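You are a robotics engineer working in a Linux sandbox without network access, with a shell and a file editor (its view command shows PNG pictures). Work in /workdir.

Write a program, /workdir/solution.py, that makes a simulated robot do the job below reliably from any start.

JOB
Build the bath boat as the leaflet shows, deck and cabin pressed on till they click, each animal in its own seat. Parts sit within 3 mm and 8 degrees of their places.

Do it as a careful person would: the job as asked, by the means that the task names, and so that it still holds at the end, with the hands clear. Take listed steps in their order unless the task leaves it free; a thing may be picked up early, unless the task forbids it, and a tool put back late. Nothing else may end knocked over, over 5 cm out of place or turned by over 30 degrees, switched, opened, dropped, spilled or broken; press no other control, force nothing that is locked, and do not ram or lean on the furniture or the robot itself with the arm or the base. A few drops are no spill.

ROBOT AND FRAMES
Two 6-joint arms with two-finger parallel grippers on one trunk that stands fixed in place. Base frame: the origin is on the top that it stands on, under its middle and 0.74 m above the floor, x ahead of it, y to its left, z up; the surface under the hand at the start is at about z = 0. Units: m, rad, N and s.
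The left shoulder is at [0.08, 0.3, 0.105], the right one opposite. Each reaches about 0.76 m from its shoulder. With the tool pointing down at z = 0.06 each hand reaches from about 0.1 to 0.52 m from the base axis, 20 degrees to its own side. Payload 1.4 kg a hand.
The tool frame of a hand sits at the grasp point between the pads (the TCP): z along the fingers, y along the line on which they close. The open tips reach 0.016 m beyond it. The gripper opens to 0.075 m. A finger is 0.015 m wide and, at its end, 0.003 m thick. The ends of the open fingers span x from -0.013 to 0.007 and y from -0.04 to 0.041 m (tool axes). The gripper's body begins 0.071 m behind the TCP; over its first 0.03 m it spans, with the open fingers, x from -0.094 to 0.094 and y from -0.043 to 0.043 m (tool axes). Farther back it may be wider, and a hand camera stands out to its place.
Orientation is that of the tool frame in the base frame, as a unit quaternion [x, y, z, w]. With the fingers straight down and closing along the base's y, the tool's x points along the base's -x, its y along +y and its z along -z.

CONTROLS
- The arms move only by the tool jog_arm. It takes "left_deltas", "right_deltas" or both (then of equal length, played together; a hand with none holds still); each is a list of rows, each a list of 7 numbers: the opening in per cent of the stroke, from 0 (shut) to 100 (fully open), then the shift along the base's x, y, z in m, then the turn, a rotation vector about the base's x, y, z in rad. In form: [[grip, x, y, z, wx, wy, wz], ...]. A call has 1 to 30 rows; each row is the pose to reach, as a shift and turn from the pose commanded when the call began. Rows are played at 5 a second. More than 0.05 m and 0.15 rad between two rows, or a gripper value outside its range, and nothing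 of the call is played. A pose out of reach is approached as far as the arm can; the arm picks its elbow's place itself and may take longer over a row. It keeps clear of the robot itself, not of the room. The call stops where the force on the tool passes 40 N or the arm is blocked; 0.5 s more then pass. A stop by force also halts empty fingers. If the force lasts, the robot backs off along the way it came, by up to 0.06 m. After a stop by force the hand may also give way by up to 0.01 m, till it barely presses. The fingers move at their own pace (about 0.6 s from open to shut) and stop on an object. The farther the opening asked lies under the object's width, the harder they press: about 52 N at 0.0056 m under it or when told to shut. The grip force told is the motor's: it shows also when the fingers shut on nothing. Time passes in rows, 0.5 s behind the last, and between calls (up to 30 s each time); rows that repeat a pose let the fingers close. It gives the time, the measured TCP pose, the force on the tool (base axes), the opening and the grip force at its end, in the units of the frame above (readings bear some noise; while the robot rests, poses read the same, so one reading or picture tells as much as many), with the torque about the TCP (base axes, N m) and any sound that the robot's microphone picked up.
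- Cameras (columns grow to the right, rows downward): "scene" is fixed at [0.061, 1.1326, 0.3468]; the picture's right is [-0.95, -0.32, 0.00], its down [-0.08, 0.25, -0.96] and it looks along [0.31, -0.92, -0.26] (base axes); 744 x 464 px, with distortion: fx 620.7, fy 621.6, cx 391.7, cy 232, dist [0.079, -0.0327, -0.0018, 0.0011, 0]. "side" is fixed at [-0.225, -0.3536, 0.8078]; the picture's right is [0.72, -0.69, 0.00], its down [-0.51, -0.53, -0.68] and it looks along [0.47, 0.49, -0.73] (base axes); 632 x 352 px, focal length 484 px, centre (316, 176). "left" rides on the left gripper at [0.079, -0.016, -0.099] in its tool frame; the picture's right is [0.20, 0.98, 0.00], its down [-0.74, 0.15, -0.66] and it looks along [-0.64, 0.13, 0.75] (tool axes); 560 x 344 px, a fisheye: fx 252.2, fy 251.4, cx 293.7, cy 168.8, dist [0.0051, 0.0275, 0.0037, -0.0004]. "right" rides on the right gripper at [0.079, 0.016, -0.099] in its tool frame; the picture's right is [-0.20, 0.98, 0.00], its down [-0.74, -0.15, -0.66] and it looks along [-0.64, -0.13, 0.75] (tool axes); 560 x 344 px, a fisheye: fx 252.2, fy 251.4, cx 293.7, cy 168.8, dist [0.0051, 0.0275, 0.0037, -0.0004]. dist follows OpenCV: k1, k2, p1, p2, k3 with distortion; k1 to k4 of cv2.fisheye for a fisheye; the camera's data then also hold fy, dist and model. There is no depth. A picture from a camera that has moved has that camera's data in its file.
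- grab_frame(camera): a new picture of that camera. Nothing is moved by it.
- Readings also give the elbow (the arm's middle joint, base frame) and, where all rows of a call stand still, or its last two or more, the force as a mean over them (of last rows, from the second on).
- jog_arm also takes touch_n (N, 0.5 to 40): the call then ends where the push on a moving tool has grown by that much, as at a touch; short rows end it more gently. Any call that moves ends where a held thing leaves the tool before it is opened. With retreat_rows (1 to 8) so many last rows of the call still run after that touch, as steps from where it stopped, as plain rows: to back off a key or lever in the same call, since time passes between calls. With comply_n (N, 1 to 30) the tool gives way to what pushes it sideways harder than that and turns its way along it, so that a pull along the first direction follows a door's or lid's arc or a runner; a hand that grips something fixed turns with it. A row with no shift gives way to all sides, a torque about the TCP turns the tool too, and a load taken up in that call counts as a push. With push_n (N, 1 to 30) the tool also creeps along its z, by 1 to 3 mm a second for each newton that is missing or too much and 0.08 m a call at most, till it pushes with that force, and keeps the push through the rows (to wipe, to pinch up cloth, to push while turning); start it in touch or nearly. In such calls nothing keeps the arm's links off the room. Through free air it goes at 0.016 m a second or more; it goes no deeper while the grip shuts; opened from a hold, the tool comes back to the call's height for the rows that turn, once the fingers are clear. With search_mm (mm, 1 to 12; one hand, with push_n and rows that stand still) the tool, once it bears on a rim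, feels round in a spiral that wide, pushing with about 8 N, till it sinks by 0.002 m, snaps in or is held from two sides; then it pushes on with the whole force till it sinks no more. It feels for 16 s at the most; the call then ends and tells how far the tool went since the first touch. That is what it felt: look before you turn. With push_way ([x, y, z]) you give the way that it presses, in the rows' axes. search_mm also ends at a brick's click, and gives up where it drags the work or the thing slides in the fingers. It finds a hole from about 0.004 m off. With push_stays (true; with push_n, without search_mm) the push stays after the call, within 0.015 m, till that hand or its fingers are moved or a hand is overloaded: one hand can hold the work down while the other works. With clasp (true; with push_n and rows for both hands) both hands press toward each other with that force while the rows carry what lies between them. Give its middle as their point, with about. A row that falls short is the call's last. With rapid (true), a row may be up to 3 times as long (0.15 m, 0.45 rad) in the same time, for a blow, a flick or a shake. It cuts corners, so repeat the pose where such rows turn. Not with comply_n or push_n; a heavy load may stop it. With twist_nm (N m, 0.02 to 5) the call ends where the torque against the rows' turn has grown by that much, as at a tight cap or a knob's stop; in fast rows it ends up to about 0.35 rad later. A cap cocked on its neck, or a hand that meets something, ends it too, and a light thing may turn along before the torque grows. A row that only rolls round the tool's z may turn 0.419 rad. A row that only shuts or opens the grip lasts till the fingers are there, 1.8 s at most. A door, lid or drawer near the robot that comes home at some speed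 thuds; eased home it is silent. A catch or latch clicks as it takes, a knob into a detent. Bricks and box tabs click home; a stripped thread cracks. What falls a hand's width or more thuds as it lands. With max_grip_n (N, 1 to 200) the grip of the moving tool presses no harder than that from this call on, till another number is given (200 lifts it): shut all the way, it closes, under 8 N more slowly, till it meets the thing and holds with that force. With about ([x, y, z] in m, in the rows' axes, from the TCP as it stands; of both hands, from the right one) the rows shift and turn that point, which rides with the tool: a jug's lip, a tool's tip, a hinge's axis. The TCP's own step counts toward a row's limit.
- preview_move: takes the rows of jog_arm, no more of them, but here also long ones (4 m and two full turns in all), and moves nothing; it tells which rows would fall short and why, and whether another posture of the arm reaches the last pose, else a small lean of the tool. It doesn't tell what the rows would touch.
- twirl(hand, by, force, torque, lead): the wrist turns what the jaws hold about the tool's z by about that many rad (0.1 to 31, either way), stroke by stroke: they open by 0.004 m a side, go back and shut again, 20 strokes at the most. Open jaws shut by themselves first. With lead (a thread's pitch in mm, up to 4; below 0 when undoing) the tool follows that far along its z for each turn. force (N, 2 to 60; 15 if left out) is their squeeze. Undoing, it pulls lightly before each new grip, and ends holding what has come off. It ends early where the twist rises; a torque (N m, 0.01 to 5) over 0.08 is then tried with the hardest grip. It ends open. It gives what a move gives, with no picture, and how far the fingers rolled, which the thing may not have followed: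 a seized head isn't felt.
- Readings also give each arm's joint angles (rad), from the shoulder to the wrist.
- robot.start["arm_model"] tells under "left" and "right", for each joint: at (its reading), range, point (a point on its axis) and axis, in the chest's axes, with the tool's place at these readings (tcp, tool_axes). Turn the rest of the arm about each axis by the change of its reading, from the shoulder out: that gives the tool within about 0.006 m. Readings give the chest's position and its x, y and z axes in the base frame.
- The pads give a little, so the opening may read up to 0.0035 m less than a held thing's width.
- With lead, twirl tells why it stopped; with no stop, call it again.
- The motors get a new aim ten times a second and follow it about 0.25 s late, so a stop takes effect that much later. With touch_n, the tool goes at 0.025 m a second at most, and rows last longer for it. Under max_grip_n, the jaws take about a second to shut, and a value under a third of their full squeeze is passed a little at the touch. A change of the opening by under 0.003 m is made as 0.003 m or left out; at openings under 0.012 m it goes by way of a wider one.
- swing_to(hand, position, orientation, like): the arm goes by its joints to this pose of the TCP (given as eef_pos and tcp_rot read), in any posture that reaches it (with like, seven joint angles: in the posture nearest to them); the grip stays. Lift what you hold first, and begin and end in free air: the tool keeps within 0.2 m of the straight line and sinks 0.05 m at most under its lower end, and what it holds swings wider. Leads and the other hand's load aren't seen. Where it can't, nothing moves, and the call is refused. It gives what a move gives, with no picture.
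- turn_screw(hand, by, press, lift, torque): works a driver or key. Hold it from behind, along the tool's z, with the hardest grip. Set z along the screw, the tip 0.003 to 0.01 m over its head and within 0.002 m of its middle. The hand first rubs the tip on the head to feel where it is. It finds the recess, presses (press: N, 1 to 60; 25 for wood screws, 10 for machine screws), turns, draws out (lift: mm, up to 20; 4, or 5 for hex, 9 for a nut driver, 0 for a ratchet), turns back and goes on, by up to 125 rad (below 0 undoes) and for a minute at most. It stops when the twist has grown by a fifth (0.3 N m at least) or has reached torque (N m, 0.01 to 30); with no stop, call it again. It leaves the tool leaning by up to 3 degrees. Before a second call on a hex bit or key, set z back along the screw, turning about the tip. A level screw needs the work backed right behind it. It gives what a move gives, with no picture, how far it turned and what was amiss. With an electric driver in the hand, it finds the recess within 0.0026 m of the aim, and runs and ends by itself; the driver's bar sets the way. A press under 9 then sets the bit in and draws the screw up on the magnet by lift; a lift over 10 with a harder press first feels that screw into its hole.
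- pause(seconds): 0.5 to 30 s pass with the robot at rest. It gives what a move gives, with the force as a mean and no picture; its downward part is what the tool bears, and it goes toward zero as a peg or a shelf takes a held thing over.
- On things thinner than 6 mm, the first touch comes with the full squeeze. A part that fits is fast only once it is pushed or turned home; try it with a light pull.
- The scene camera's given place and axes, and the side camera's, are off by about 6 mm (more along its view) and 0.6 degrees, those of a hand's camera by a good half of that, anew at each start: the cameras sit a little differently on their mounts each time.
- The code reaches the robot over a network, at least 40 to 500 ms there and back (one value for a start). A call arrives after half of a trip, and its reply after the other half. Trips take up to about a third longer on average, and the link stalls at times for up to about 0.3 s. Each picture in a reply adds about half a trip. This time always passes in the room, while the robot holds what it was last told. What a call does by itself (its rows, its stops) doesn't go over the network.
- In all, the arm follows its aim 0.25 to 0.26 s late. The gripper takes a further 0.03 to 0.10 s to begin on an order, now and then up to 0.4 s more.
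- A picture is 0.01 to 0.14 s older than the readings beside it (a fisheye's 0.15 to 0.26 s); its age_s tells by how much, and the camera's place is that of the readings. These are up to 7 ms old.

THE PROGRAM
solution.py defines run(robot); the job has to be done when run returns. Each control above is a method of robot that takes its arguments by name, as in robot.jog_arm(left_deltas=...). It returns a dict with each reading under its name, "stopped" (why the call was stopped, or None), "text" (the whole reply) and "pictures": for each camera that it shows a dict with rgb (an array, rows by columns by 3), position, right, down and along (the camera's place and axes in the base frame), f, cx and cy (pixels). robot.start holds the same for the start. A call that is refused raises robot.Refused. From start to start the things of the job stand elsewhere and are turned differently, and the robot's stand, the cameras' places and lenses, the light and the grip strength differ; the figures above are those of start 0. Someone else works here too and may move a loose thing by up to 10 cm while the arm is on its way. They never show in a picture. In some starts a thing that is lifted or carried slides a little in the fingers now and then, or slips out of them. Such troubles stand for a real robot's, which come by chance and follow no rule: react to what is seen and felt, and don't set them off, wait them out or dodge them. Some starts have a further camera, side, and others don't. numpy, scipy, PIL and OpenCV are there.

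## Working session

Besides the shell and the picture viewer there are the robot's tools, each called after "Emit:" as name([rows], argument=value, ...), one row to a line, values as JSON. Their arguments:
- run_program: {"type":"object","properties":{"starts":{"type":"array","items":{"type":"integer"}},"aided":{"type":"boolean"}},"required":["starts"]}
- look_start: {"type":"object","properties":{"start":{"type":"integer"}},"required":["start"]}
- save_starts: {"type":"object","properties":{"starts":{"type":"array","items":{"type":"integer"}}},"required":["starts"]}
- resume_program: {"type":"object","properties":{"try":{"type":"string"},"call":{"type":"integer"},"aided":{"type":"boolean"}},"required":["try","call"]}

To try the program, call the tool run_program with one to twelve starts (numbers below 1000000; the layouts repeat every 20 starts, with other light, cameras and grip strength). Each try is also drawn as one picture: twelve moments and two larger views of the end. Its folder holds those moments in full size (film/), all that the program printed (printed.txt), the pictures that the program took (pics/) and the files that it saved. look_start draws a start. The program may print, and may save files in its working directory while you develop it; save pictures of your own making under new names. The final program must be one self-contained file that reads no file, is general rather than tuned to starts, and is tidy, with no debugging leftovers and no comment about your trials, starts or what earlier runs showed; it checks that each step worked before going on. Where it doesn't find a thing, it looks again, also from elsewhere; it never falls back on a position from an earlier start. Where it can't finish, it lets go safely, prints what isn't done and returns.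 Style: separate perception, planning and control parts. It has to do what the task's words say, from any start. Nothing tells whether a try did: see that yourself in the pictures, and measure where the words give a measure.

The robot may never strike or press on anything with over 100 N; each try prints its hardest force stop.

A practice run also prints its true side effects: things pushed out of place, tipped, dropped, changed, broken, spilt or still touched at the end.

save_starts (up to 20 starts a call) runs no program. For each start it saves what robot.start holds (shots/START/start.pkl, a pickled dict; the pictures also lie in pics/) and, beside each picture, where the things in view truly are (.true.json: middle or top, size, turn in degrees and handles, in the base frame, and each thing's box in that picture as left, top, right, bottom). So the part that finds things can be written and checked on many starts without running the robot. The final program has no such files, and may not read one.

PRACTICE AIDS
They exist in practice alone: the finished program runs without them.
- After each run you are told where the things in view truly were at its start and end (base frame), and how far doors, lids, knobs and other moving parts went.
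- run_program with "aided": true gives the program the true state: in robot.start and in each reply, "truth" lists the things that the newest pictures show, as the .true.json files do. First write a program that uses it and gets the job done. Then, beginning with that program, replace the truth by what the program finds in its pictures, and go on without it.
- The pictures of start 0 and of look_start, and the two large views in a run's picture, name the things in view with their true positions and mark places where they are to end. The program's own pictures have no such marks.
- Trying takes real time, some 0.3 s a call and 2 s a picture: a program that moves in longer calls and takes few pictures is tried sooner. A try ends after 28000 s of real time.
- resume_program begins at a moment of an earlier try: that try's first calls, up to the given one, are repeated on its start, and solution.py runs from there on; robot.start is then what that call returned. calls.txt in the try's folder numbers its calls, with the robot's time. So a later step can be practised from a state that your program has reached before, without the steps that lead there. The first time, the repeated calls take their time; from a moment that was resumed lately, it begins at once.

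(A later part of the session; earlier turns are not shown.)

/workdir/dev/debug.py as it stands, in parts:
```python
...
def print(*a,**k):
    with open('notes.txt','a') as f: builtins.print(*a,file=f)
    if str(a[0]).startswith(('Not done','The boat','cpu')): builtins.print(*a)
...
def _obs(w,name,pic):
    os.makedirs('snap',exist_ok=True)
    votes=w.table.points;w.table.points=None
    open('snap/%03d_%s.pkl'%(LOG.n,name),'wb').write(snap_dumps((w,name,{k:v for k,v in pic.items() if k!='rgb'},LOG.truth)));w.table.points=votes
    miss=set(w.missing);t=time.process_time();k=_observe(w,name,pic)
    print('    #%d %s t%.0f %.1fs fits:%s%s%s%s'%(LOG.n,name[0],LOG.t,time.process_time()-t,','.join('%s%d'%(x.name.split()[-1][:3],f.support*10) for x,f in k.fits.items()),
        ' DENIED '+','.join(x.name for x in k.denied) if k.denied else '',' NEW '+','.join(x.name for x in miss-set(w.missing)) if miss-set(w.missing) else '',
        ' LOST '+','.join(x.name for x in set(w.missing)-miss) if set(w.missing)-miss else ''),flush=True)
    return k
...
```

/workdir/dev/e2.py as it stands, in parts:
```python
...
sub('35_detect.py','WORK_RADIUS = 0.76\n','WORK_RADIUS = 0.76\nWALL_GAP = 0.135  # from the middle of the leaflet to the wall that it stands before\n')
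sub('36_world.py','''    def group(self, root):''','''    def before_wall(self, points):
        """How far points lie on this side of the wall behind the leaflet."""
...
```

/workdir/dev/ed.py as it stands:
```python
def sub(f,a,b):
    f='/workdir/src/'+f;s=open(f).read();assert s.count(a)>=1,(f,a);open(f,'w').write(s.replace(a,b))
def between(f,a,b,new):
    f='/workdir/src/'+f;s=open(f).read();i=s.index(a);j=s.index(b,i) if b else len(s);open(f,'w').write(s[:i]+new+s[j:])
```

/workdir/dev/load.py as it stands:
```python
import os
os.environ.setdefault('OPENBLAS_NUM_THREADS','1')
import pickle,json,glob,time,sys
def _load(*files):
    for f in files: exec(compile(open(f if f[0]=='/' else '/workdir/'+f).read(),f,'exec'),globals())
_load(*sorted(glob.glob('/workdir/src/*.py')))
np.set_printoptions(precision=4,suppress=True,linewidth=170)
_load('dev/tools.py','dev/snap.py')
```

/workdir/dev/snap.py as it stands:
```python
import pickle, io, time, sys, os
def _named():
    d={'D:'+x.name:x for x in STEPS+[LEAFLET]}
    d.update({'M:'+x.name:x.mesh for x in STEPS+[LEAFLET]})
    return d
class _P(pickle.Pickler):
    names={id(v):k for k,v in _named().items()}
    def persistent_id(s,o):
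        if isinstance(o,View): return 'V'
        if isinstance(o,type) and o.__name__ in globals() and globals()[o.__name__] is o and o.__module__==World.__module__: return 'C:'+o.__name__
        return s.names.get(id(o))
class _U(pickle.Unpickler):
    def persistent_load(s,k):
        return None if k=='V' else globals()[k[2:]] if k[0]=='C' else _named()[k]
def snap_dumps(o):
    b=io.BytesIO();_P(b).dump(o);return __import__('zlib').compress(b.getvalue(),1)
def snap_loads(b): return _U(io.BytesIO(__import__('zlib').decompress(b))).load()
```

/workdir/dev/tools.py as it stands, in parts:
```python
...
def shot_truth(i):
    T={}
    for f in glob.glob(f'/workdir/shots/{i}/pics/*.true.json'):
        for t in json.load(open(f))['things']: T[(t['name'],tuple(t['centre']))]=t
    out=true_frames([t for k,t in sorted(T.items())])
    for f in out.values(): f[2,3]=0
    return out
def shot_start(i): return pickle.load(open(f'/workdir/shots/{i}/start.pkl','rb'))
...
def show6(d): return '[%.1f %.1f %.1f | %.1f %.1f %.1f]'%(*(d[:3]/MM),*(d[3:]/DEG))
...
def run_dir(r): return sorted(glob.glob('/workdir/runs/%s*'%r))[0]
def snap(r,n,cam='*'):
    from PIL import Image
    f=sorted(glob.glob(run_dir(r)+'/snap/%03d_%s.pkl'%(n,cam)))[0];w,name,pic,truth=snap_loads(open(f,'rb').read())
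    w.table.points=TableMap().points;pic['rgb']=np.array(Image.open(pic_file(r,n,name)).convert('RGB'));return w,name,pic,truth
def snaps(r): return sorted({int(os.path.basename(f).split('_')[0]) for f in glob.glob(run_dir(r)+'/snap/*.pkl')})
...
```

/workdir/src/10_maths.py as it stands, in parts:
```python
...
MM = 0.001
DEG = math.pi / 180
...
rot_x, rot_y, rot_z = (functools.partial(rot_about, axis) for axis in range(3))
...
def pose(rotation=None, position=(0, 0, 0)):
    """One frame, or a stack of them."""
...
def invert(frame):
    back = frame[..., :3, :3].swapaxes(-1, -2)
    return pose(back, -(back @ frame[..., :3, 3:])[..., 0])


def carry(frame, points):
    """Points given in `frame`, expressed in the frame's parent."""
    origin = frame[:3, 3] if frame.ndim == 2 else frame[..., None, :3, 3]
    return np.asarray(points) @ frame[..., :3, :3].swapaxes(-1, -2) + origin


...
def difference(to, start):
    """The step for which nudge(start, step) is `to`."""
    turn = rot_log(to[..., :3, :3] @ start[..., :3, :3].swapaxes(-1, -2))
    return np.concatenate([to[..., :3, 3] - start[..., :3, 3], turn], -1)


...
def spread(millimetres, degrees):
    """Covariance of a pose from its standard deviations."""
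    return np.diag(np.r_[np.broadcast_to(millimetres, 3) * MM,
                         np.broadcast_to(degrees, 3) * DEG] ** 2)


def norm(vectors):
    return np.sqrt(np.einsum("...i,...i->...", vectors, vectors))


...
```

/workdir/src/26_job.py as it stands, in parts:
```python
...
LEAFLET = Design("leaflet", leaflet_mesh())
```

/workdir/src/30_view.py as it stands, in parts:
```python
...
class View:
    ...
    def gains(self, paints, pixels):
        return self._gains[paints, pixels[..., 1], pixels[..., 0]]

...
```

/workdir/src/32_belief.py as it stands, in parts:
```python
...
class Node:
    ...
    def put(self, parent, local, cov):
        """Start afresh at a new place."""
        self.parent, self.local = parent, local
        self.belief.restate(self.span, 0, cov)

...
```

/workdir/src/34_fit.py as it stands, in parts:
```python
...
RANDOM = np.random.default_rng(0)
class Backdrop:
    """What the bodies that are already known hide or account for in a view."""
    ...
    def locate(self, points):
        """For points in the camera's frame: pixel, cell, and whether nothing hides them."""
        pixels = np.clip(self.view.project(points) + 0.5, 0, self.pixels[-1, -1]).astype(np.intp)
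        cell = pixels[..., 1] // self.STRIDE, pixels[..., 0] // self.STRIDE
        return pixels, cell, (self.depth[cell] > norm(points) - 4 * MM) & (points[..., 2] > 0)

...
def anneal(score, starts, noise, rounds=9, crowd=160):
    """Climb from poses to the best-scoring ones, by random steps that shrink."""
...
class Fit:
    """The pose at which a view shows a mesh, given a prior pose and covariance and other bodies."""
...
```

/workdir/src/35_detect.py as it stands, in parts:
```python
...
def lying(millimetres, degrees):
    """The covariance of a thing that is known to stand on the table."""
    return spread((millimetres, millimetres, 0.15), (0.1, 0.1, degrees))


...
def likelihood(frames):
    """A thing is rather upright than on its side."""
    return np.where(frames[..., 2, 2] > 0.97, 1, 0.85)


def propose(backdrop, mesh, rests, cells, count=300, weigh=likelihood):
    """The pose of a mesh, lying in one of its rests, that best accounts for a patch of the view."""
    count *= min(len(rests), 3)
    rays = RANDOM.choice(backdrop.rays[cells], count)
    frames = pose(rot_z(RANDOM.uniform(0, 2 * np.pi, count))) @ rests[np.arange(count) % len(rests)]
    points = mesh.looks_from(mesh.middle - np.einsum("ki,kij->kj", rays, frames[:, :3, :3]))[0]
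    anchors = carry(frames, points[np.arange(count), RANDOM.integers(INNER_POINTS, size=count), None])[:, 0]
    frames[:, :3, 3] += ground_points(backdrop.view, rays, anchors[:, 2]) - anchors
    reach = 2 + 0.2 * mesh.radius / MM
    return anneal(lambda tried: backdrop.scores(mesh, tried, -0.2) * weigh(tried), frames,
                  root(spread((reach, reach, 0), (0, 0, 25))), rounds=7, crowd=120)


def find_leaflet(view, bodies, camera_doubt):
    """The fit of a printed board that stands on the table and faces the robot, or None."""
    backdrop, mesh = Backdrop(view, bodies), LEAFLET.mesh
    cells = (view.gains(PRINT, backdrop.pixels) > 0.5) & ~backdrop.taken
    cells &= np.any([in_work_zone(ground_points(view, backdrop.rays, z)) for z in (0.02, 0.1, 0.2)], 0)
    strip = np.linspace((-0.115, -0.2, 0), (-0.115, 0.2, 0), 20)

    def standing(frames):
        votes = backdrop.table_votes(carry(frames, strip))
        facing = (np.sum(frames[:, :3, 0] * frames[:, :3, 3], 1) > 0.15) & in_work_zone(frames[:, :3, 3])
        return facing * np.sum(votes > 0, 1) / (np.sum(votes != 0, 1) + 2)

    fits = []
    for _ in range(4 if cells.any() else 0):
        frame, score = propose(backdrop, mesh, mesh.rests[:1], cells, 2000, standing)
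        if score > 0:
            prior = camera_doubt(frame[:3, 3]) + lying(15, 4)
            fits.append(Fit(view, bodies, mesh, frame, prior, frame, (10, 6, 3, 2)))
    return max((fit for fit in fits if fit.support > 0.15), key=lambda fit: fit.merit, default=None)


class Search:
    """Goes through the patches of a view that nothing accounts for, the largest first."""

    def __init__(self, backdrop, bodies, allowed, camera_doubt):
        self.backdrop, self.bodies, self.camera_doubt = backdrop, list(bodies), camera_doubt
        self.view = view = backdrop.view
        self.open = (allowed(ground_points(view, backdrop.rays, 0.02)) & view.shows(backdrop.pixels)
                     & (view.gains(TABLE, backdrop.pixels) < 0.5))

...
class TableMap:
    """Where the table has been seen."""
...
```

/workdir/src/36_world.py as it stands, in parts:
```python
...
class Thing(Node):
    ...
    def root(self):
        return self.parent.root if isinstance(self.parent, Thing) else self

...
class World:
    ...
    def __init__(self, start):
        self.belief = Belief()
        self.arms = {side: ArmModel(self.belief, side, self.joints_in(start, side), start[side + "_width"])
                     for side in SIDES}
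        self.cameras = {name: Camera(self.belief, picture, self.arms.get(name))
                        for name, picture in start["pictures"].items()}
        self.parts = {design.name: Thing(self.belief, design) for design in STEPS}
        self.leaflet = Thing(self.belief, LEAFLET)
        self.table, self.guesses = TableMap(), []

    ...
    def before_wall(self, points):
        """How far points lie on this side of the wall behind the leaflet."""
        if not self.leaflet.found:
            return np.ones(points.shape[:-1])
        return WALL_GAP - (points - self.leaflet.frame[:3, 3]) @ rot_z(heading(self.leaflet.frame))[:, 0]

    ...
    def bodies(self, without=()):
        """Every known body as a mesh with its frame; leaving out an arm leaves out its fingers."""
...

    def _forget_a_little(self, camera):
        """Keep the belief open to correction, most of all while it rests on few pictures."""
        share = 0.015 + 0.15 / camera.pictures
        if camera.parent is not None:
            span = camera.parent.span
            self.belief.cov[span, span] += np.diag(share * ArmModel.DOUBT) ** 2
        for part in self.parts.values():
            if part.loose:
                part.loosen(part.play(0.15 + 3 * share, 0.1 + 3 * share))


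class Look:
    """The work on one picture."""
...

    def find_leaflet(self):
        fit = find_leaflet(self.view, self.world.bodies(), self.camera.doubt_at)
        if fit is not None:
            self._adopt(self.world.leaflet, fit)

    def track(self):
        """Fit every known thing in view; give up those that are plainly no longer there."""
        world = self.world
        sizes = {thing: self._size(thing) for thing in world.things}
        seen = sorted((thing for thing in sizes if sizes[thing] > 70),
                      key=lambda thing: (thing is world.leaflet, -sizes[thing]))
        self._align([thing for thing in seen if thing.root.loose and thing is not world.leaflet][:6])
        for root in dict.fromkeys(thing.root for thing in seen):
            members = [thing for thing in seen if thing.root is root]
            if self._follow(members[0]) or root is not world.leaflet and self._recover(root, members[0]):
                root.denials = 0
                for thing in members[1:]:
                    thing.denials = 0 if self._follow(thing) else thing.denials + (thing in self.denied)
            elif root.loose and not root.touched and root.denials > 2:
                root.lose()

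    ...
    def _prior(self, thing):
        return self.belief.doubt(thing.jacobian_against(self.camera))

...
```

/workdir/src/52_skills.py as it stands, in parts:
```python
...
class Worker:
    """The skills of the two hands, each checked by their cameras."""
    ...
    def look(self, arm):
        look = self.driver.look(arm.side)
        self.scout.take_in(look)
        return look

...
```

View /workdir/dev/v/a.png

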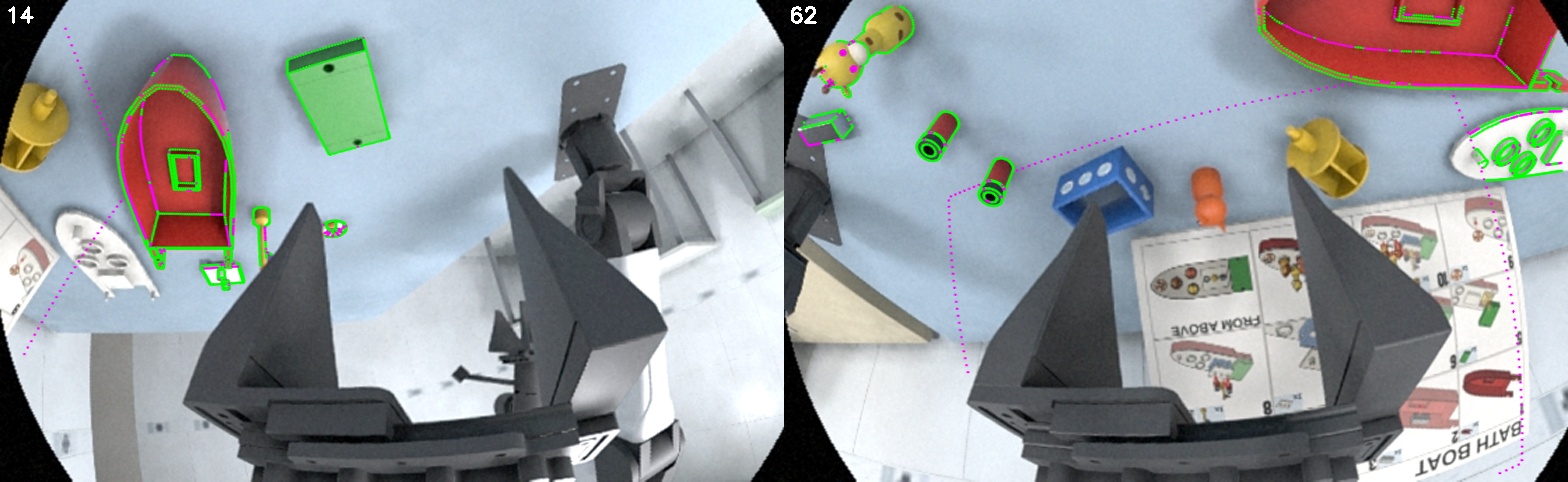

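```bash
cd /workdir/dev; cat > t49.py <<'EOF'
from load import *
import load;load.note=lambda *a:0
rs=[os.path.basename(r) for r in sorted(glob.glob('/workdir/runs/02[02]_*'))+sorted(glob.glob('/workdir/runs/018_*'))]
rows=[]
for r in rs[int(sys.argv[1])::2]:
    ns=snaps(r)
    if len(ns)<12: continue
    T=shot_truth(int(r.split('start')[1])%20).get('leaflet')
    if T is None: continue
    for n,cam in [(0,os.path.basename(f)[4:-4]) for f in sorted(glob.glob(run_dir(r)+'/snap/000_*'))]+[(n,'*') for n in ns[1:16]]:
        w,name,pic,_=snap(r,n,cam);k=Look(w,w.cameras[name],pic);t=time.time()
        old=Fit(k.view,w.bodies([w.leaflet]),LEAFLET.mesh,w.leaflet.frame,k._prior(w.leaflet)) if w.leaflet.found else None
        f=find_leaflet(k.view,w.bodies([w.leaflet]),k.camera.doubt_at)
        if f is None: continue
        e=difference(f.frame,T);C=np.linalg.inv(f.information[np.ix_([0,1,5],[0,1,5])]+np.eye(3)*100)
        rows.append((r,n,name,norm(e[:2])/MM,e[5]/DEG,f.support,f.fill,f.shown,f.size,f.outline,np.sqrt(np.linalg.eigvalsh(C[:2,:2]).max())/MM,time.time()-t,*((norm(difference(old.frame,T)[:2])/MM,old.support,old.fill) if old else (0,0,0))))
pickle.dump(rows,open('lea%s.pkl'%sys.argv[1],'wb'))
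EOF
python3 t49.py 0 & python3 t49.py 1; wait; python3 - <<'EOF'
import pickle
rows=pickle.load(open('/workdir/dev/lea0.pkl','rb'))+pickle.load(open('/workdir/dev/lea1.pkl','rb'))
print(len(rows))
for r in sorted(rows,key=lambda r:-r[3])[:45]+sorted(rows,key=lambda r:-r[3])[45::4]: print(r[0][9:],r[1],r[2][:2],'err %.0f %.0f sup %.2f fill %.2f shown %.2f size %.0f out %.0f sd %.1f t%.1f | old %.0f %.2f %.2f'%r[3:])
EOF
```

```text
145
62 3 ri err 1226 71 sup 0.16 fill 0.51 shown 0.61 size 3931 out 144 sd 63.7 t0.3 | old 17 0.00 0.00
61 14 ri err 1027 -51 sup 0.16 fill 0.66 shown 0.84 size 3265 out 158 sd 9.6 t0.4 | old 17 0.34 0.67
21 23 ri err 989 -68 sup 0.22 fill 0.57 shown 0.82 size 3675 out 228 sd 50.1 t0.4 | old 3 0.41 0.74
21 20 ri err 975 -64 sup 0.24 fill 0.64 shown 0.78 size 3612 out 189 sd 51.1 t0.4 | old 4 0.31 0.54
61 18 ri err 940 -52 sup 0.19 fill 0.42 shown 0.79 size 4004 out 162 sd 98.5 t0.3 | old 11 0.42 0.51
44 37 le err 859 49 sup 0.21 fill 0.68 shown 0.68 size 10531 out 14 sd 98.8 t0.3 | old 15 0.72 0.95
26 5 le err 859 -118 sup 0.16 fill 0.46 shown 0.19 size 3529 out 190 sd 2.8 t0.3 | old 31 0.00 0.00
71 22 le err 706 71 sup 0.25 fill 0.78 shown 0.42 size 1534 out 8 sd 24.3 t0.4 | old 6 0.55 0.92
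26 42 le err 691 58 sup 0.22 fill 0.73 shown 0.58 size 1000 out 71 sd 95.5 t0.4 | old 23 0.55 0.56
31 10 le err 609 57 sup 0.25 fill 0.72 shown 0.58 size 1140 out 66 sd 84.2 t0.4 | old 14 0.45 0.49
31 14 le err 608 57 sup 0.37 fill 0.94 shown 0.56 size 1077 out 46 sd 91.7 t0.4 | old 15 0.43 0.91
71 19 le err 557 59 sup 0.25 fill 0.91 shown 0.53 size 1132 out 42 sd 84.0 t0.4 | old 8 0.47 0.92
31 17 le err 533 58 sup 0.26 fill 0.83 shown 0.55 size 1269 out 58 sd 30.2 t0.4 | old 14 0.50 0.93
51 18 le err 461 55 sup 0.21 fill 0.83 shown 0.44 size 1188 out 55 sd 77.9 t0.4 | old 21 0.04 0.79
63 12 le err 396 42 sup 0.16 fill -0.85 shown 0.74 size 3584876 out 12 sd 100.0 t0.4 | old 31 0.10 0.27
29 11 ri err 361 97 sup 0.45 fill -0.70 shown 0.42 size 69975 out 12 sd 100.0 t0.4 | old 17 0.85 0.68
44 41 le err 283 125 sup 0.18 fill 0.24 shown 0.51 size 4025 out 132 sd 21.3 t0.4 | old 20 0.70 0.97
61 33 ri err 281 -27 sup 0.25 fill 0.16 shown 0.60 size 6806 out 157 sd 22.5 t0.4 | old 21 0.32 0.48
25 23 le err 273 64 sup 0.23 fill 0.77 shown 0.57 size 2787 out 192 sd 12.7 t0.5 | old 11 0.58 0.71
40 12 le err 251 1 sup 0.25 fill 0.59 shown 0.17 size 7993 out 235 sd 1.9 t0.5 | old 13 0.70 0.63
48 26 le err 250 -7 sup 0.19 fill 0.29 shown 0.69 size 5443 out 309 sd 35.3 t0.3 | old 31 0.38 0.70
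48 19 le err 242 -15 sup 0.25 fill 0.30 shown 0.60 size 4679 out 237 sd 32.3 t0.3 | old 45 0.25 0.84
65 23 le err 239 64 sup 0.17 fill 0.78 shown 0.51 size 3040 out 227 sd 35.8 t0.4 | old 17 0.67 0.73
43 0 ri err 235 -9 sup 0.19 fill -0.17 shown 0.73 size 285372 out 12 sd 100.0 t0.4 | old 36 0.45 0.85
51 8 le err 235 67 sup 0.30 fill 0.76 shown 0.57 size 1509 out 123 sd 6.6 t0.4 | old 10 0.75 0.94
48 23 le err 234 -12 sup 0.21 fill 0.23 shown 0.57 size 4591 out 270 sd 35.1 t0.3 | old 25 0.40 0.73
65 16 le err 232 -2 sup 0.37 fill 0.36 shown 0.26 size 6636 out 176 sd 1.5 t0.4 | old 14 0.52 0.81
43 42 le err 230 57 sup 0.25 fill 0.61 shown 0.76 size 5065 out 326 sd 6.3 t0.4 | old 28 0.55 0.67
29 22 ri err 227 1 sup 0.68 fill 0.58 shown 0.30 size 16370 out 222 sd 0.8 t0.4 | old 20 0.69 0.61
29 25 ri err 226 0 sup 0.63 fill 0.51 shown 0.32 size 17569 out 256 sd 0.6 t0.4 | old 18 0.70 0.72
63 19 le err 225 -1 sup 0.53 fill 0.42 shown 0.31 size 14655 out 263 sd 0.5 t0.4 | old 25 0.37 0.74
49 32 ri err 224 2 sup 0.60 fill 0.43 shown 0.34 size 18366 out 256 sd 0.7 t0.4 | old 13 0.64 0.58
25 29 le err 223 64 sup 0.30 fill 0.79 shown 0.52 size 3055 out 217 sd 9.5 t0.5 | old 9 0.65 0.66
49 25 ri err 215 -3 sup 0.35 fill 0.60 shown 0.42 size 21871 out 335 sd 0.8 t0.4 | old 13 0.59 0.69
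21 25 ri err 215 0 sup 0.58 fill 0.57 shown 0.34 size 7902 out 184 sd 1.6 t0.4 | old 13 0.39 0.92
21 3 le err 205 -50 sup 0.19 fill -0.44 shown 0.36 size 79814 out 62 sd 9.4 t0.4 | old 12 0.87 0.76
48 37 le err 200 -0 sup 0.54 fill 0.43 shown 0.21 size 49358 out 152 sd 2.5 t0.4 | old 14 0.14 0.40
29 16 ri err 200 1 sup 0.40 fill 0.60 shown 0.35 size 19626 out 264 sd 0.5 t0.4 | old 10 0.49 0.65
27 0 ri err 198 -9 sup 0.25 fill 0.48 shown 0.50 size 6026 out 394 sd 3.7 t0.4 | old 18 0.65 0.85
77 2 ri err 198 -11 sup 0.40 fill 0.79 shown 0.23 size 2981 out 181 sd 2.1 t0.3 | old 237 0.08 0.52
63 29 le err 196 -1 sup 0.32 fill 0.17 shown 0.28 size 13791 out 246 sd 0.5 t0.4 | old 26 0.46 0.50
44 24 le err 193 -1 sup 0.27 fill 0.44 shown 0.31 size 15778 out 256 sd 0.5 t0.3 | old 27 0.49 0.60
71 39 le err 188 -13 sup 0.29 fill 0.59 shown 0.56 size 3695 out 310 sd 1.8 t0.5 | old 11 0.62 0.79
48 8 le err 184 62 sup 0.23 fill 0.74 shown 0.28 size 2927 out 93 sd 3.1 t0.3 | old 28 0.10 0.89
65 29 le err 176 62 sup 0.19 fill 0.63 shown 0.36 size 3049 out 303 sd 4.9 t0.4 | old 11 0.68 0.77
62 21 le err 175 78 sup 0.16 fill 0.30 shown 0.49 size 20045 out 375 sd 1.2 t0.4 | old 25 0.25 0.85
43 20 le err 171 1 sup 0.28 fill 0.71 shown 0.26 size 15670 out 217 sd 0.7 t0.5 | old 37 0.06 0.59
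49 15 ri err 165 107 sup 0.19 fill 0.15 shown 0.27 size 54210 out 31 sd 48.1 t0.3 | old 42 0.46 0.46
61 2 ri err 156 -80 sup 0.25 fill 0.23 shown 0.57 size 26561 out 610 sd 0.3 t0.4 | old 8 0.83 0.30
77 0 sc err 148 74 sup 0.21 fill 0.69 shown 0.83 size 12533 out 216 sd 48.7 t0.3 | old 0 0.00 0.00
44 17 le err 137 1 sup 0.38 fill 0.52 shown 0.28 size 14494 out 276 sd 0.4 t0.3 | old 14 0.10 0.52
25 16 le err 128 -27 sup 0.22 fill 0.63 shown 0.26 size 6662 out 247 sd 1.2 t0.3 | old 4 0.65 0.88
77 0 le err 120 -15 sup 0.43 fill 0.59 shown 0.36 size 12665 out 165 sd 99.7 t0.4 | old 137 0.02 0.53
21 0 ri err 101 -62 sup 0.21 fill 0.67 shown 0.46 size 14186 out 464 sd 0.6 t0.4 | old 40 0.40 0.65
63 0 ri err 84 1 sup 0.36 fill 0.76 shown 0.78 size 7483 out 534 sd 0.7 t0.5 | old 34 0.38 0.84
51 0 ri err 74 -0 sup 0.45 fill 0.77 shown 0.64 size 9354 out 465 sd 0.7 t0.4 | old 39 0.50 0.68
29 9 ri err 62 1 sup 0.62 fill 0.57 shown 0.47 size 31939 out 214 sd 99.0 t0.4 | old 14 0.64 0.58
71 10 ri err 46 -2 sup 0.66 fill 0.89 shown 0.22 size 2981 out 117 sd 1.8 t0.3 | old 12 0.66 0.85
25 0 si err 39 0 sup 0.56 fill 0.80 shown 1.00 size 9659 out 626 sd 0.9 t0.5 | old 42 0.55 0.79
21 0 sc err 29 2 sup 0.46 fill 0.80 shown 0.61 size 13856 out 623 sd 0.6 t0.4 | old 0 0.00 0.00
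49 0 si err 27 -1 sup 0.45 fill 0.87 shown 0.74 size 10242 out 688 sd 0.3 t0.4 | old 19 0.42 0.87
62 0 si err 24 1 sup 0.56 fill 0.84 shown 1.00 size 17669 out 752 sd 0.2 t0.4 | old 14 0.51 0.84
31 0 sc err 20 0 sup 0.37 fill 0.73 shown 1.00 size 22420 out 869 sd 0.5 t0.4 | old 0 0.00 0.00
27 0 sc err 17 0 sup 0.53 fill 0.90 shown 0.77 size 14367 out 372 sd 0.5 t0.5 | old 0 0.00 0.00
49 3 le err 16 1 sup 0.46 fill 0.72 shown 0.62 size 20676 out 392 sd 0.4 t0.4 | old 7 0.35 0.71
31 2 le err 15 -1 sup 0.77 fill 0.69 shown 0.43 size 32274 out 242 sd 0.6 t0.4 | old 13 0.78 0.68
51 10 le err 11 -0 sup 0.46 fill 0.56 shown 0.55 size 18114 out 491 sd 0.3 t0.4 | old 18 0.37 0.61
25 9 ri err 10 -1 sup 0.51 fill 0.90 shown 0.34 size 12807 out 397 sd 0.3 t0.5 | old 10 0.46 0.87
43 0 si err 9 1 sup 0.51 fill 0.89 shown 1.00 size 12197 out 698 sd 0.3 t0.4 | old 9 0.51 0.89
71 2 ri err 5 -0 sup 0.36 fill 0.44 shown 0.36 size 33248 out 531 sd 0.4 t0.4 | old 6 0.34 0.56/workdir/src/34_fit.py:54: RuntimeWarning: divide by zero encountered in divide
  area = area[:, None] * (self.view.focal[0] / norm(points)) ** 2
/workdir/src/34_fit.py:56: RuntimeWarning: invalid value encountered in multiply
  spill = np.mean((np.where(shown, np.maximum(gain, 0), 0) * area)[:, INNER_POINTS:], 1)
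/workdir/src/35_detect.py:44: RuntimeWarning: invalid value encountered in multiply
  return anneal(lambda tried: backdrop.scores(mesh, tried, -0.2) * weigh(tried), frames,
/workdir/src/34_fit.py:54: RuntimeWarning: divide by zero encountered in divide
  area = area[:, None] * (self.view.focal[0] / norm(points)) ** 2
/workdir/src/34_fit.py:56: RuntimeWarning: invalid value encountered in multiply
  spill = np.mean((np.where(shown, np.maximum(gain, 0), 0) * area)[:, INNER_POINTS:], 1)
/workdir/src/35_detect.py:44: RuntimeWarning: invalid value encountered in multiply
  return anneal(lambda tried: backdrop.scores(mesh, tried, -0.2) * weigh(tried), frames,
/workdir/src/34_fit.py:84: RuntimeWarning: divide by zero encountered in divide
  size = area * np.mean((shown * (view.focal[0] / distance) ** 2)[:INNER_POINTS])
/workdir/src/34_fit.py:84: RuntimeWarning: divide by zero encountered in divide
  size = area * np.mean((shown * (view.focal[0] / distance) ** 2)[:INNER_POINTS])
```

```bash
cd /workdir/dev; cat > t50.py <<'EOF'
from load import *
import load;load.note=lambda *a:0
def on_board(across, up):
    across, up = np.broadcast_arrays(across, up)
    return np.c_[-96.5 + 152.5 * up.ravel(), 210 * across.ravel(), 265 * up.ravel()] * MM
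FACE=on_board(np.linspace(-.92,.92,10),np.linspace(.05,.93,6)[:,None])
RIM=np.r_[on_board(np.array([-1.15,1.15]),np.linspace(.1,1,7)[:,None]),on_board(np.linspace(-1,1,8),1.13)]
STRIP=np.linspace((-0.115, -0.2, 0), (-0.115, 0.2, 0), 12)
P=np.r_[FACE,RIM,STRIP]
A,B,C=[float(a) for a in sys.argv[2:5]]
def votes(b,frames):
    inc=invert(b.view.pose)@frames
    px,cell,shown=b.locate(carry(inc,P));shown=shown&~b.taken[cell]
    front=(invert(inc)[:,:3,3]-FACE[0])@np.array([-265,0,152.5])>0
    g=b.view.gains(PRINT,px)*shown;t=b.view.gains(TABLE,px)*shown
    n=len(FACE);m=n+len(RIM)
    return (g[:,:n]*front[:,None]-A*np.maximum(t[:,:n],0)).mean(1)-B*np.maximum(g[:,n:m],0).mean(1)+C*t[:,m:].mean(1)
def find(bs,last):
    n=4000;bearing=RANDOM.uniform(-2,2,n);r=RANDOM.uniform(.3,1,n)
    frames=pose(rot_z(bearing+RANDOM.uniform(-1.3,1.3,n)),np.c_[r*np.cos(bearing),r*np.sin(bearing),0*r])
    if last is not None: frames[0]=last
    return anneal(lambda f:sum(votes(b,f) for b in bs),frames,root(spread((50,50,0),(0,0,10))),crowd=250)
rs=[os.path.basename(r) for r in sorted(glob.glob('/workdir/runs/02[02]_*'))+sorted(glob.glob('/workdir/runs/018_*'))]
for r in rs[int(sys.argv[1])::2]:
    ns=snaps(r)
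    if len(ns)<12: continue
    T=shot_truth(int(r.split('start')[1])%20).get('leaflet')
    if T is None: continue
    bs=[];last=None;o=[]
    for n,cam in [(0,c) for c in ('scene','side','right','left') if glob.glob(run_dir(r)+'/snap/000_%s*'%c)]+[(n,'*') for n in ns[1:9]]:
        w,name,pic,_=snap(r,n,cam);k=Look(w,w.cameras[name],pic);t=time.time()
        bs.append(Backdrop(k.view,w.bodies([w.leaflet])));last,s=find(bs,last);e=difference(last,T)
        o.append('%s%.0f/%.0f'%(name[1] if name[0]=='s' else '',norm(e[:2])/MM,e[5]/DEG))
    print(r[9:],*o,'%.1f %.1fs'%(s,time.time()-t),flush=True)
EOF
python3 t50.py 0 1 .8 .5 > a.out & python3 t50.py 1 1 .8 .5; wait; cat a.out
```

```text
43 c30/6 i15/1 22/1 22/1 17/1 18/2 18/2 18/2 18/2 18/2 14/1 14/1 4.7 0.8s
48 c27/-5 i5/1 9/-0 7/-1 7/-1 7/-1 7/-2 7/-2 7/-2 7/-2 7/-2 7/-2 4.4 0.8s
62 c120/90 i4/3 11/1 11/1 9/2 6/1 6/1 6/1 6/1 6/1 6/1 7/1 5.5 0.9s
65 c33/-5 i16/-0 15/-1 15/-1 15/-1 15/-1 15/-1 15/-1 15/-1 15/-1 15/-1 15/-1 6.5 0.8s
77 c287/110 i14/-1 14/-1 14/-1 14/-1 14/-1 14/-1 14/-1 14/-1 14/-1 8/-2 8/-2 5.5 1.3s
25 c38/0 i48/-1 9/1 15/0 15/0 15/0 15/0 15/0 14/0 8/0 9/-0 9/-0 6.5 0.9s
27 c7/1 i8/1 13/1 11/2 16/2 16/2 16/2 16/2 16/2 16/2 15/2 9/2 4.5 1.0s
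31 c33/-0 i18/-1 20/-1 7/-2 7/-2 7/-2 15/-2 15/-2 15/-2 15/-2 13/-2 13/-2 5.5 0.9s
40 c25/-3 i15/-3 15/-3 15/-3 15/-3 15/-3 17/-2 17/-2 17/-2 16/-3 16/-3 16/-3 4.2 0.8s
44 c21/0 i18/-1 4/0 4/-0 7/0 7/0 7/1 7/1 7/1 7/1 7/1 7/0 5.2 0.7s
49 c22/-2 i16/-0 21/-1 14/-2 21/-3 14/-4 15/-4 20/-2 22/-1 22/-1 21/-1 20/-1 6.7 0.9s
51 c36/-2 i11/2 17/-3 17/-3 18/-3 18/-3 18/-3 18/-3 18/-3 22/-0 22/-0 22/-0 5.2 0.8s
61 c18/-5 i12/-1 42/-7 11/1 11/1 11/1 11/1 11/1 11/1 11/1 11/1 10/3 4.0 1.0s
63 c55/-1 i15/0 21/-3 18/-4 20/-3 20/-3 20/-3 7/-3 7/-3 7/-3 7/-3 7/-3 5.3 1.0s
71 c15/-1 i12/0 12/0 5/-1 7/-1 7/-1 7/-1 7/-1 7/-1 8/-1 8/-1 8/-1 4.4 1.0s
21 c244/-46 i236/-46 236/-46 23/-1 24/1 24/1 24/1 24/1 24/1 24/1 24/1 24/1 3.2 1.0s
26 c23/-5 i8/2 9/-0 5/-2 5/-2 5/-2 5/-2 5/-2 5/-2 5/-2 5/-2 5/-2 3.3 0.7s
29 c39/-1 i39/-1 12/-1 11/1 11/1 11/1 11/1 11/1 11/1 11/1 12/-0 41/-0 6.2 1.0s
```

```bash
cd /workdir/dev; for i in $(seq 0 19); do ls ../shots/$i/pics | grep -c side.png; done | tr '\n' ' '; ls ../runs/0*/pics/000_side.png | wc -l; ls ../runs/0*/pics/000_scene.png | wc -l; sed -i "s/for c in ('scene','side','right','left')/for c in ('scene','right','left')/; s/ns\[1:9\]/ns[1:11]/" t50.py; python3 t50.py 0 1 .8 .5 > a.out & python3 t50.py 1 1 .8 .5; wait; cat a.out
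```

```text
1 1 1 1 1 1 1 1 1 1 1 1 1 1 1 1 1 1 1 1 46
46
43 c30/6 31/2 30/2 24/2 24/2 59/2 58/2 58/2 24/-1 20/-1 20/-1 20/-1 20/-1 3.9 0.8s
48 c26/-3 38/0 38/-4 38/-4 38/-4 15/-3 15/-3 15/-3 15/-3 15/-3 15/-3 15/-3 15/-3 4.1 0.9s
62 c25/-2 25/-1 25/-1 25/-1 17/1 17/-0 17/-0 17/-0 17/-0 17/0 17/0 17/0 19/-1 5.5 0.9s
65 c34/-4 15/-1 15/-1 15/-1 15/-1 14/-1 14/-1 15/-1 15/-1 14/-1 14/-1 14/-1 14/-1 5.6 1.3s
77 c165/-3 157/-17 157/-17 136/-17 137/-17 19/-2 14/-2 14/-2 21/-3 21/-3 24/-3 24/-3 24/-3 4.4 0.9s
25 c34/1 16/-2 12/-1 11/-1 11/-1 11/-1 3/-1 3/-1 3/-1 3/-1 3/-1 3/-1 3/-1 6.3 1.0s
27 c7/1 21/3 20/1 20/1 20/1 20/1 20/1 14/1 14/1 14/1 14/3 14/3 14/3 4.0 1.0s
31 c16/-1 16/-0 7/-2 7/-2 7/-2 13/-2 13/-2 13/-2 13/-2 10/-3 12/-2 12/-2 14/-2 4.9 0.9s
40 c25/-3 25/-3 18/-2 18/-2 18/-2 18/-2 18/-2 18/-2 18/-2 18/-2 18/-2 18/-2 18/-2 4.2 0.8s
44 c20/1 25/-0 19/1 19/1 19/1 18/1 18/1 15/0 11/0 10/0 10/0 10/0 10/0 4.9 0.9s
49 c22/-2 22/-2 22/-2 23/-2 23/-2 24/-2 21/-2 21/-2 21/-2 26/-1 27/-2 22/-0 22/-0 6.7 0.9s
51 c36/-2 20/-1 21/-1 21/-1 21/-1 21/-1 21/-1 21/-1 21/-1 21/-1 21/-1 155/53 155/53 4.6 1.0s
61 c20/-5 41/-8 18/-5 18/-5 18/-5 13/-1 13/-1 13/-1 13/-1 13/-1 13/-1 20/2 20/2 3.6 1.1s
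63 c29/1 34/1 34/1 33/1 33/1 9/-4 9/-4 13/-1 13/-1 12/-1 12/-1 12/-1 12/-1 4.9 1.2s
71 c138/8 25/-1 9/-9 10/-9 9/-9 9/-9 9/-9 9/-2 9/-2 11/-2 11/-2 11/-2 11/-2 3.7 1.3s
21 c244/-47 21/1 18/1 18/4 18/4 18/4 18/4 18/4 18/4 18/4 2/7 2/7 2/7 3.9 1.2s
26 c20/-7 24/-4 18/-7 26/-4 26/-4 26/-4 26/-4 26/-4 26/-4 26/-4 26/-4 26/-4 24/-4 2.9 0.9s
29 c38/-2 39/-1 39/-1 39/-1 39/-1 39/-1 39/-0 41/-0 41/-0 43/-1 41/-0 41/-0 41/-0 5.9 0.9s
```

```bash
cd /workdir/dev; cat > e5.py <<'EOF'
from ed import *
between('35_detect.py','def find_leaflet(','class Search:','''def on_leaflet(across, up):
    """Points in the plane of the leaflet's face, which spans -1 to 1 across and 0 to 1 up."""
    across, up = (np.ravel(share) for share in np.meshgrid(across, up))
    return np.c_[152.5 * up - 96.5, 210 * across, 265 * up] * MM


def leaflet_votes(backdrop, frames):
    """How well a view bears out poses of the leaflet: print on it, none beside it, table before it."""
    in_camera = invert(backdrop.view.pose) @ frames

    def gains(paint, points):
        pixels, cell, shown = backdrop.locate(carry(in_camera, points))
        return backdrop.view.gains(paint, pixels) * (shown & ~backdrop.taken[cell])

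    face = on_leaflet(np.linspace(-0.92, 0.92, 10), np.linspace(0.05, 0.93, 6))
    beside = np.r_[on_leaflet((-1.15, 1.15), np.linspace(0.1, 1, 7)), on_leaflet(np.linspace(-1, 1, 8), 1.13)]
    before = on_leaflet(np.linspace(-0.95, 0.95, 12), 0) - (0.018, 0, 0)
    facing = (invert(in_camera)[:, :3, 3] - face[0]) @ np.cross(face[-1] - face[0], face[1] - face[0]) > 0
    return (facing * gains(PRINT, face).mean(1) - gains(TABLE, face).clip(0).mean(1)
            - 0.8 * gains(PRINT, beside).clip(0).mean(1) + 0.5 * gains(TABLE, before).mean(1))


def find_leaflet(backdrops, believed, count=4000):
    """The pose of the leaflet that several views bear out best, if clearly better than the believed one."""
    def votes(frames):
        return sum(leaflet_votes(backdrop, frames) for backdrop in backdrops)

    bearing, turn, distance = RANDOM.uniform((-2, -1.3, 0.3), (2, 1.3, 1), (count, 3)).T
    frames = pose(rot_z(bearing + turn), rot_z(bearing)[..., 0] * distance[:, None])
    frame, score = anneal(votes, frames, root(spread((50, 50, 0), (0, 0, 10))), crowd=250)
    return frame if score > 0.3 + (0.3 if believed is None else 1.05 * votes(believed[None])[0]) else None


''')
between('35_detect.py','def propose(','    rays = RANDOM','''def propose(backdrop, mesh, rests, cells):
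    """The pose of a mesh, lying in one of its rests, that best accounts for a patch of the view."""
    count = 300 * min(len(rests), 3)
''')
sub('35_detect.py','* weigh(tried)','* likelihood(tried)')
sub('36_world.py','''        if not self.leaflet.found:
            look.find_leaflet()
''','''        if not self.leaflet.found or sum(camera.pictures for camera in self.cameras.values()) < 10:
            self._find_leaflet(look.view)
        else:
            self.leaflet_views = []
''')
sub('36_world.py','''    def _forget_a_little(''','''    def _find_leaflet(self, view):
        """Place the leaflet by the latest views together: one alone often shows too little of it."""
        leaflet = self.leaflet
        self.leaflet_views = self.leaflet_views[-8:] + [Backdrop(view, self.bodies([leaflet]))]
        frame = find_leaflet(self.leaflet_views, leaflet.frame if leaflet.found else None)
        if frame is not None:
            leaflet.put(None, frame, lying(20, 4))
            leaflet.found = True

    def _forget_a_little(''')
sub('36_world.py','''        self.table, self.guesses = TableMap(), []''','''        self.table, self.guesses, self.leaflet_views = TableMap(), [], []''')
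between('36_world.py','    def find_leaflet(self):','    def track(','')
sub('34_fit.py','''(self.view.focal[0] / norm(points)) ** 2''','''(self.view.focal[0] / np.maximum(norm(points), 0.02)) ** 2''')
sub('34_fit.py','''(view.focal[0] / distance) ** 2''','''(view.focal[0] / np.maximum(distance, 0.02)) ** 2''')
EOF
PYTHONPATH=. python3 e5.py; sed -i 's/votes=w.table.points;w.table.points=None/votes=w.table.points;w.table.points=None;lv=w.leaflet_views;w.leaflet_views=[]/; s/;w.table.points=votes$/;w.table.points=votes;w.leaflet_views=lv/' debug.py; sed -i "s/w.table.points=TableMap().points;/w.table.points=TableMap().points;w.leaflet_views=[];/" tools.py; grep -n leaflet_views debug.py | wc -l
cat > t51.py <<'EOF'
from load import *
import load;load.note=lambda *a:0
for i in range(int(sys.argv[1]),20,2):
    class R: start=shot_start(i)
    T=shot_truth(i).get('leaflet');t=time.time()
    w=Worker(R).world
    print(i,w.leaflet.found,w.leaflet.frame[:2,3],T is not None and show6(difference(w.leaflet.frame,T)),len(w.missing),'%.0fs'%(time.time()-t),flush=True)
EOF
python3 t51.py 0 > a.out & python3 t51.py 1; wait; cat a.out
```

```text
2
1 True [0.5486 0.1088] [-10.4 14.8 0.0 | 0.0 0.0 1.1] 8 11s
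3 True [ 0.614  -0.0349] [13.0 -1.9 0.0 | -0.0 0.0 2.3] 8 10s
5 True [ 0.6276 -0.025 ] [11.6 1.0 -0.0 | -0.0 0.0 -0.3] 6 11s
7 True [ 0.6116 -0.1434] [8.6 -8.4 -0.0 | 0.0 -0.0 0.2] 8 9s
9 True [ 0.4516 -0.3696] [-1.4 -6.6 -0.0 | -0.0 -0.0 -0.4] 7 9s
11 True [ 0.5933 -0.0395] [-11.7 -12.5 0.0 | -0.0 -0.0 0.3] 7 9s
13 True [0.6736 0.2785] [9.6 7.5 -0.0 | 0.0 -0.0 -0.2] 7 7s
15 True [0.594  0.1569] [-24.0 42.9 0.0 | 0.0 0.0 0.5] 9 8s
17 True [ 0.6177 -0.1108] [5.7 -4.8 0.0 | 0.0 -0.0 1.3] 4 8s
19 True [0.6503 0.1773] [-0.7 -10.7 0.0 | 0.0 -0.0 -0.5] 5 9s
0 True [0.669  0.3592] [9.0 11.2 0.0 | 0.0 -0.0 0.8] 6 13s
2 True [ 0.6587 -0.0846] [0.7 -6.6 -0.0 | 0.0 -0.0 0.8] 7 10s
4 True [ 0.6088 -0.0329] [-3.2 -12.9 0.0 | 0.0 -0.0 -0.1] 6 10s
6 True [ 0.6087 -0.125 ] [17.7 -4.0 0.0 | 0.0 -0.0 0.2] 7 10s
8 True [ 0.6073 -0.0313] [12.3 -10.3 -0.0 | -0.0 -0.0 -0.1] 12 8s
10 True [ 0.613 -0.281] False 8 10s
12 True [ 0.5746 -0.1745] [3.6 -11.5 -0.0 | 0.0 -0.0 -0.3] 6 7s
14 True [0.656  0.2582] [2.0 -1.8 0.0 | -0.0 -0.0 -4.5] 6 8s
16 True [ 0.6031 -0.0434] [6.1 2.6 -0.0 | 0.0 -0.0 0.1] 10 6s
18 True [0.5992 0.1263] [-10.8 1.3 -0.0 | 0.0 -0.0 -1.9] 9 8s
```

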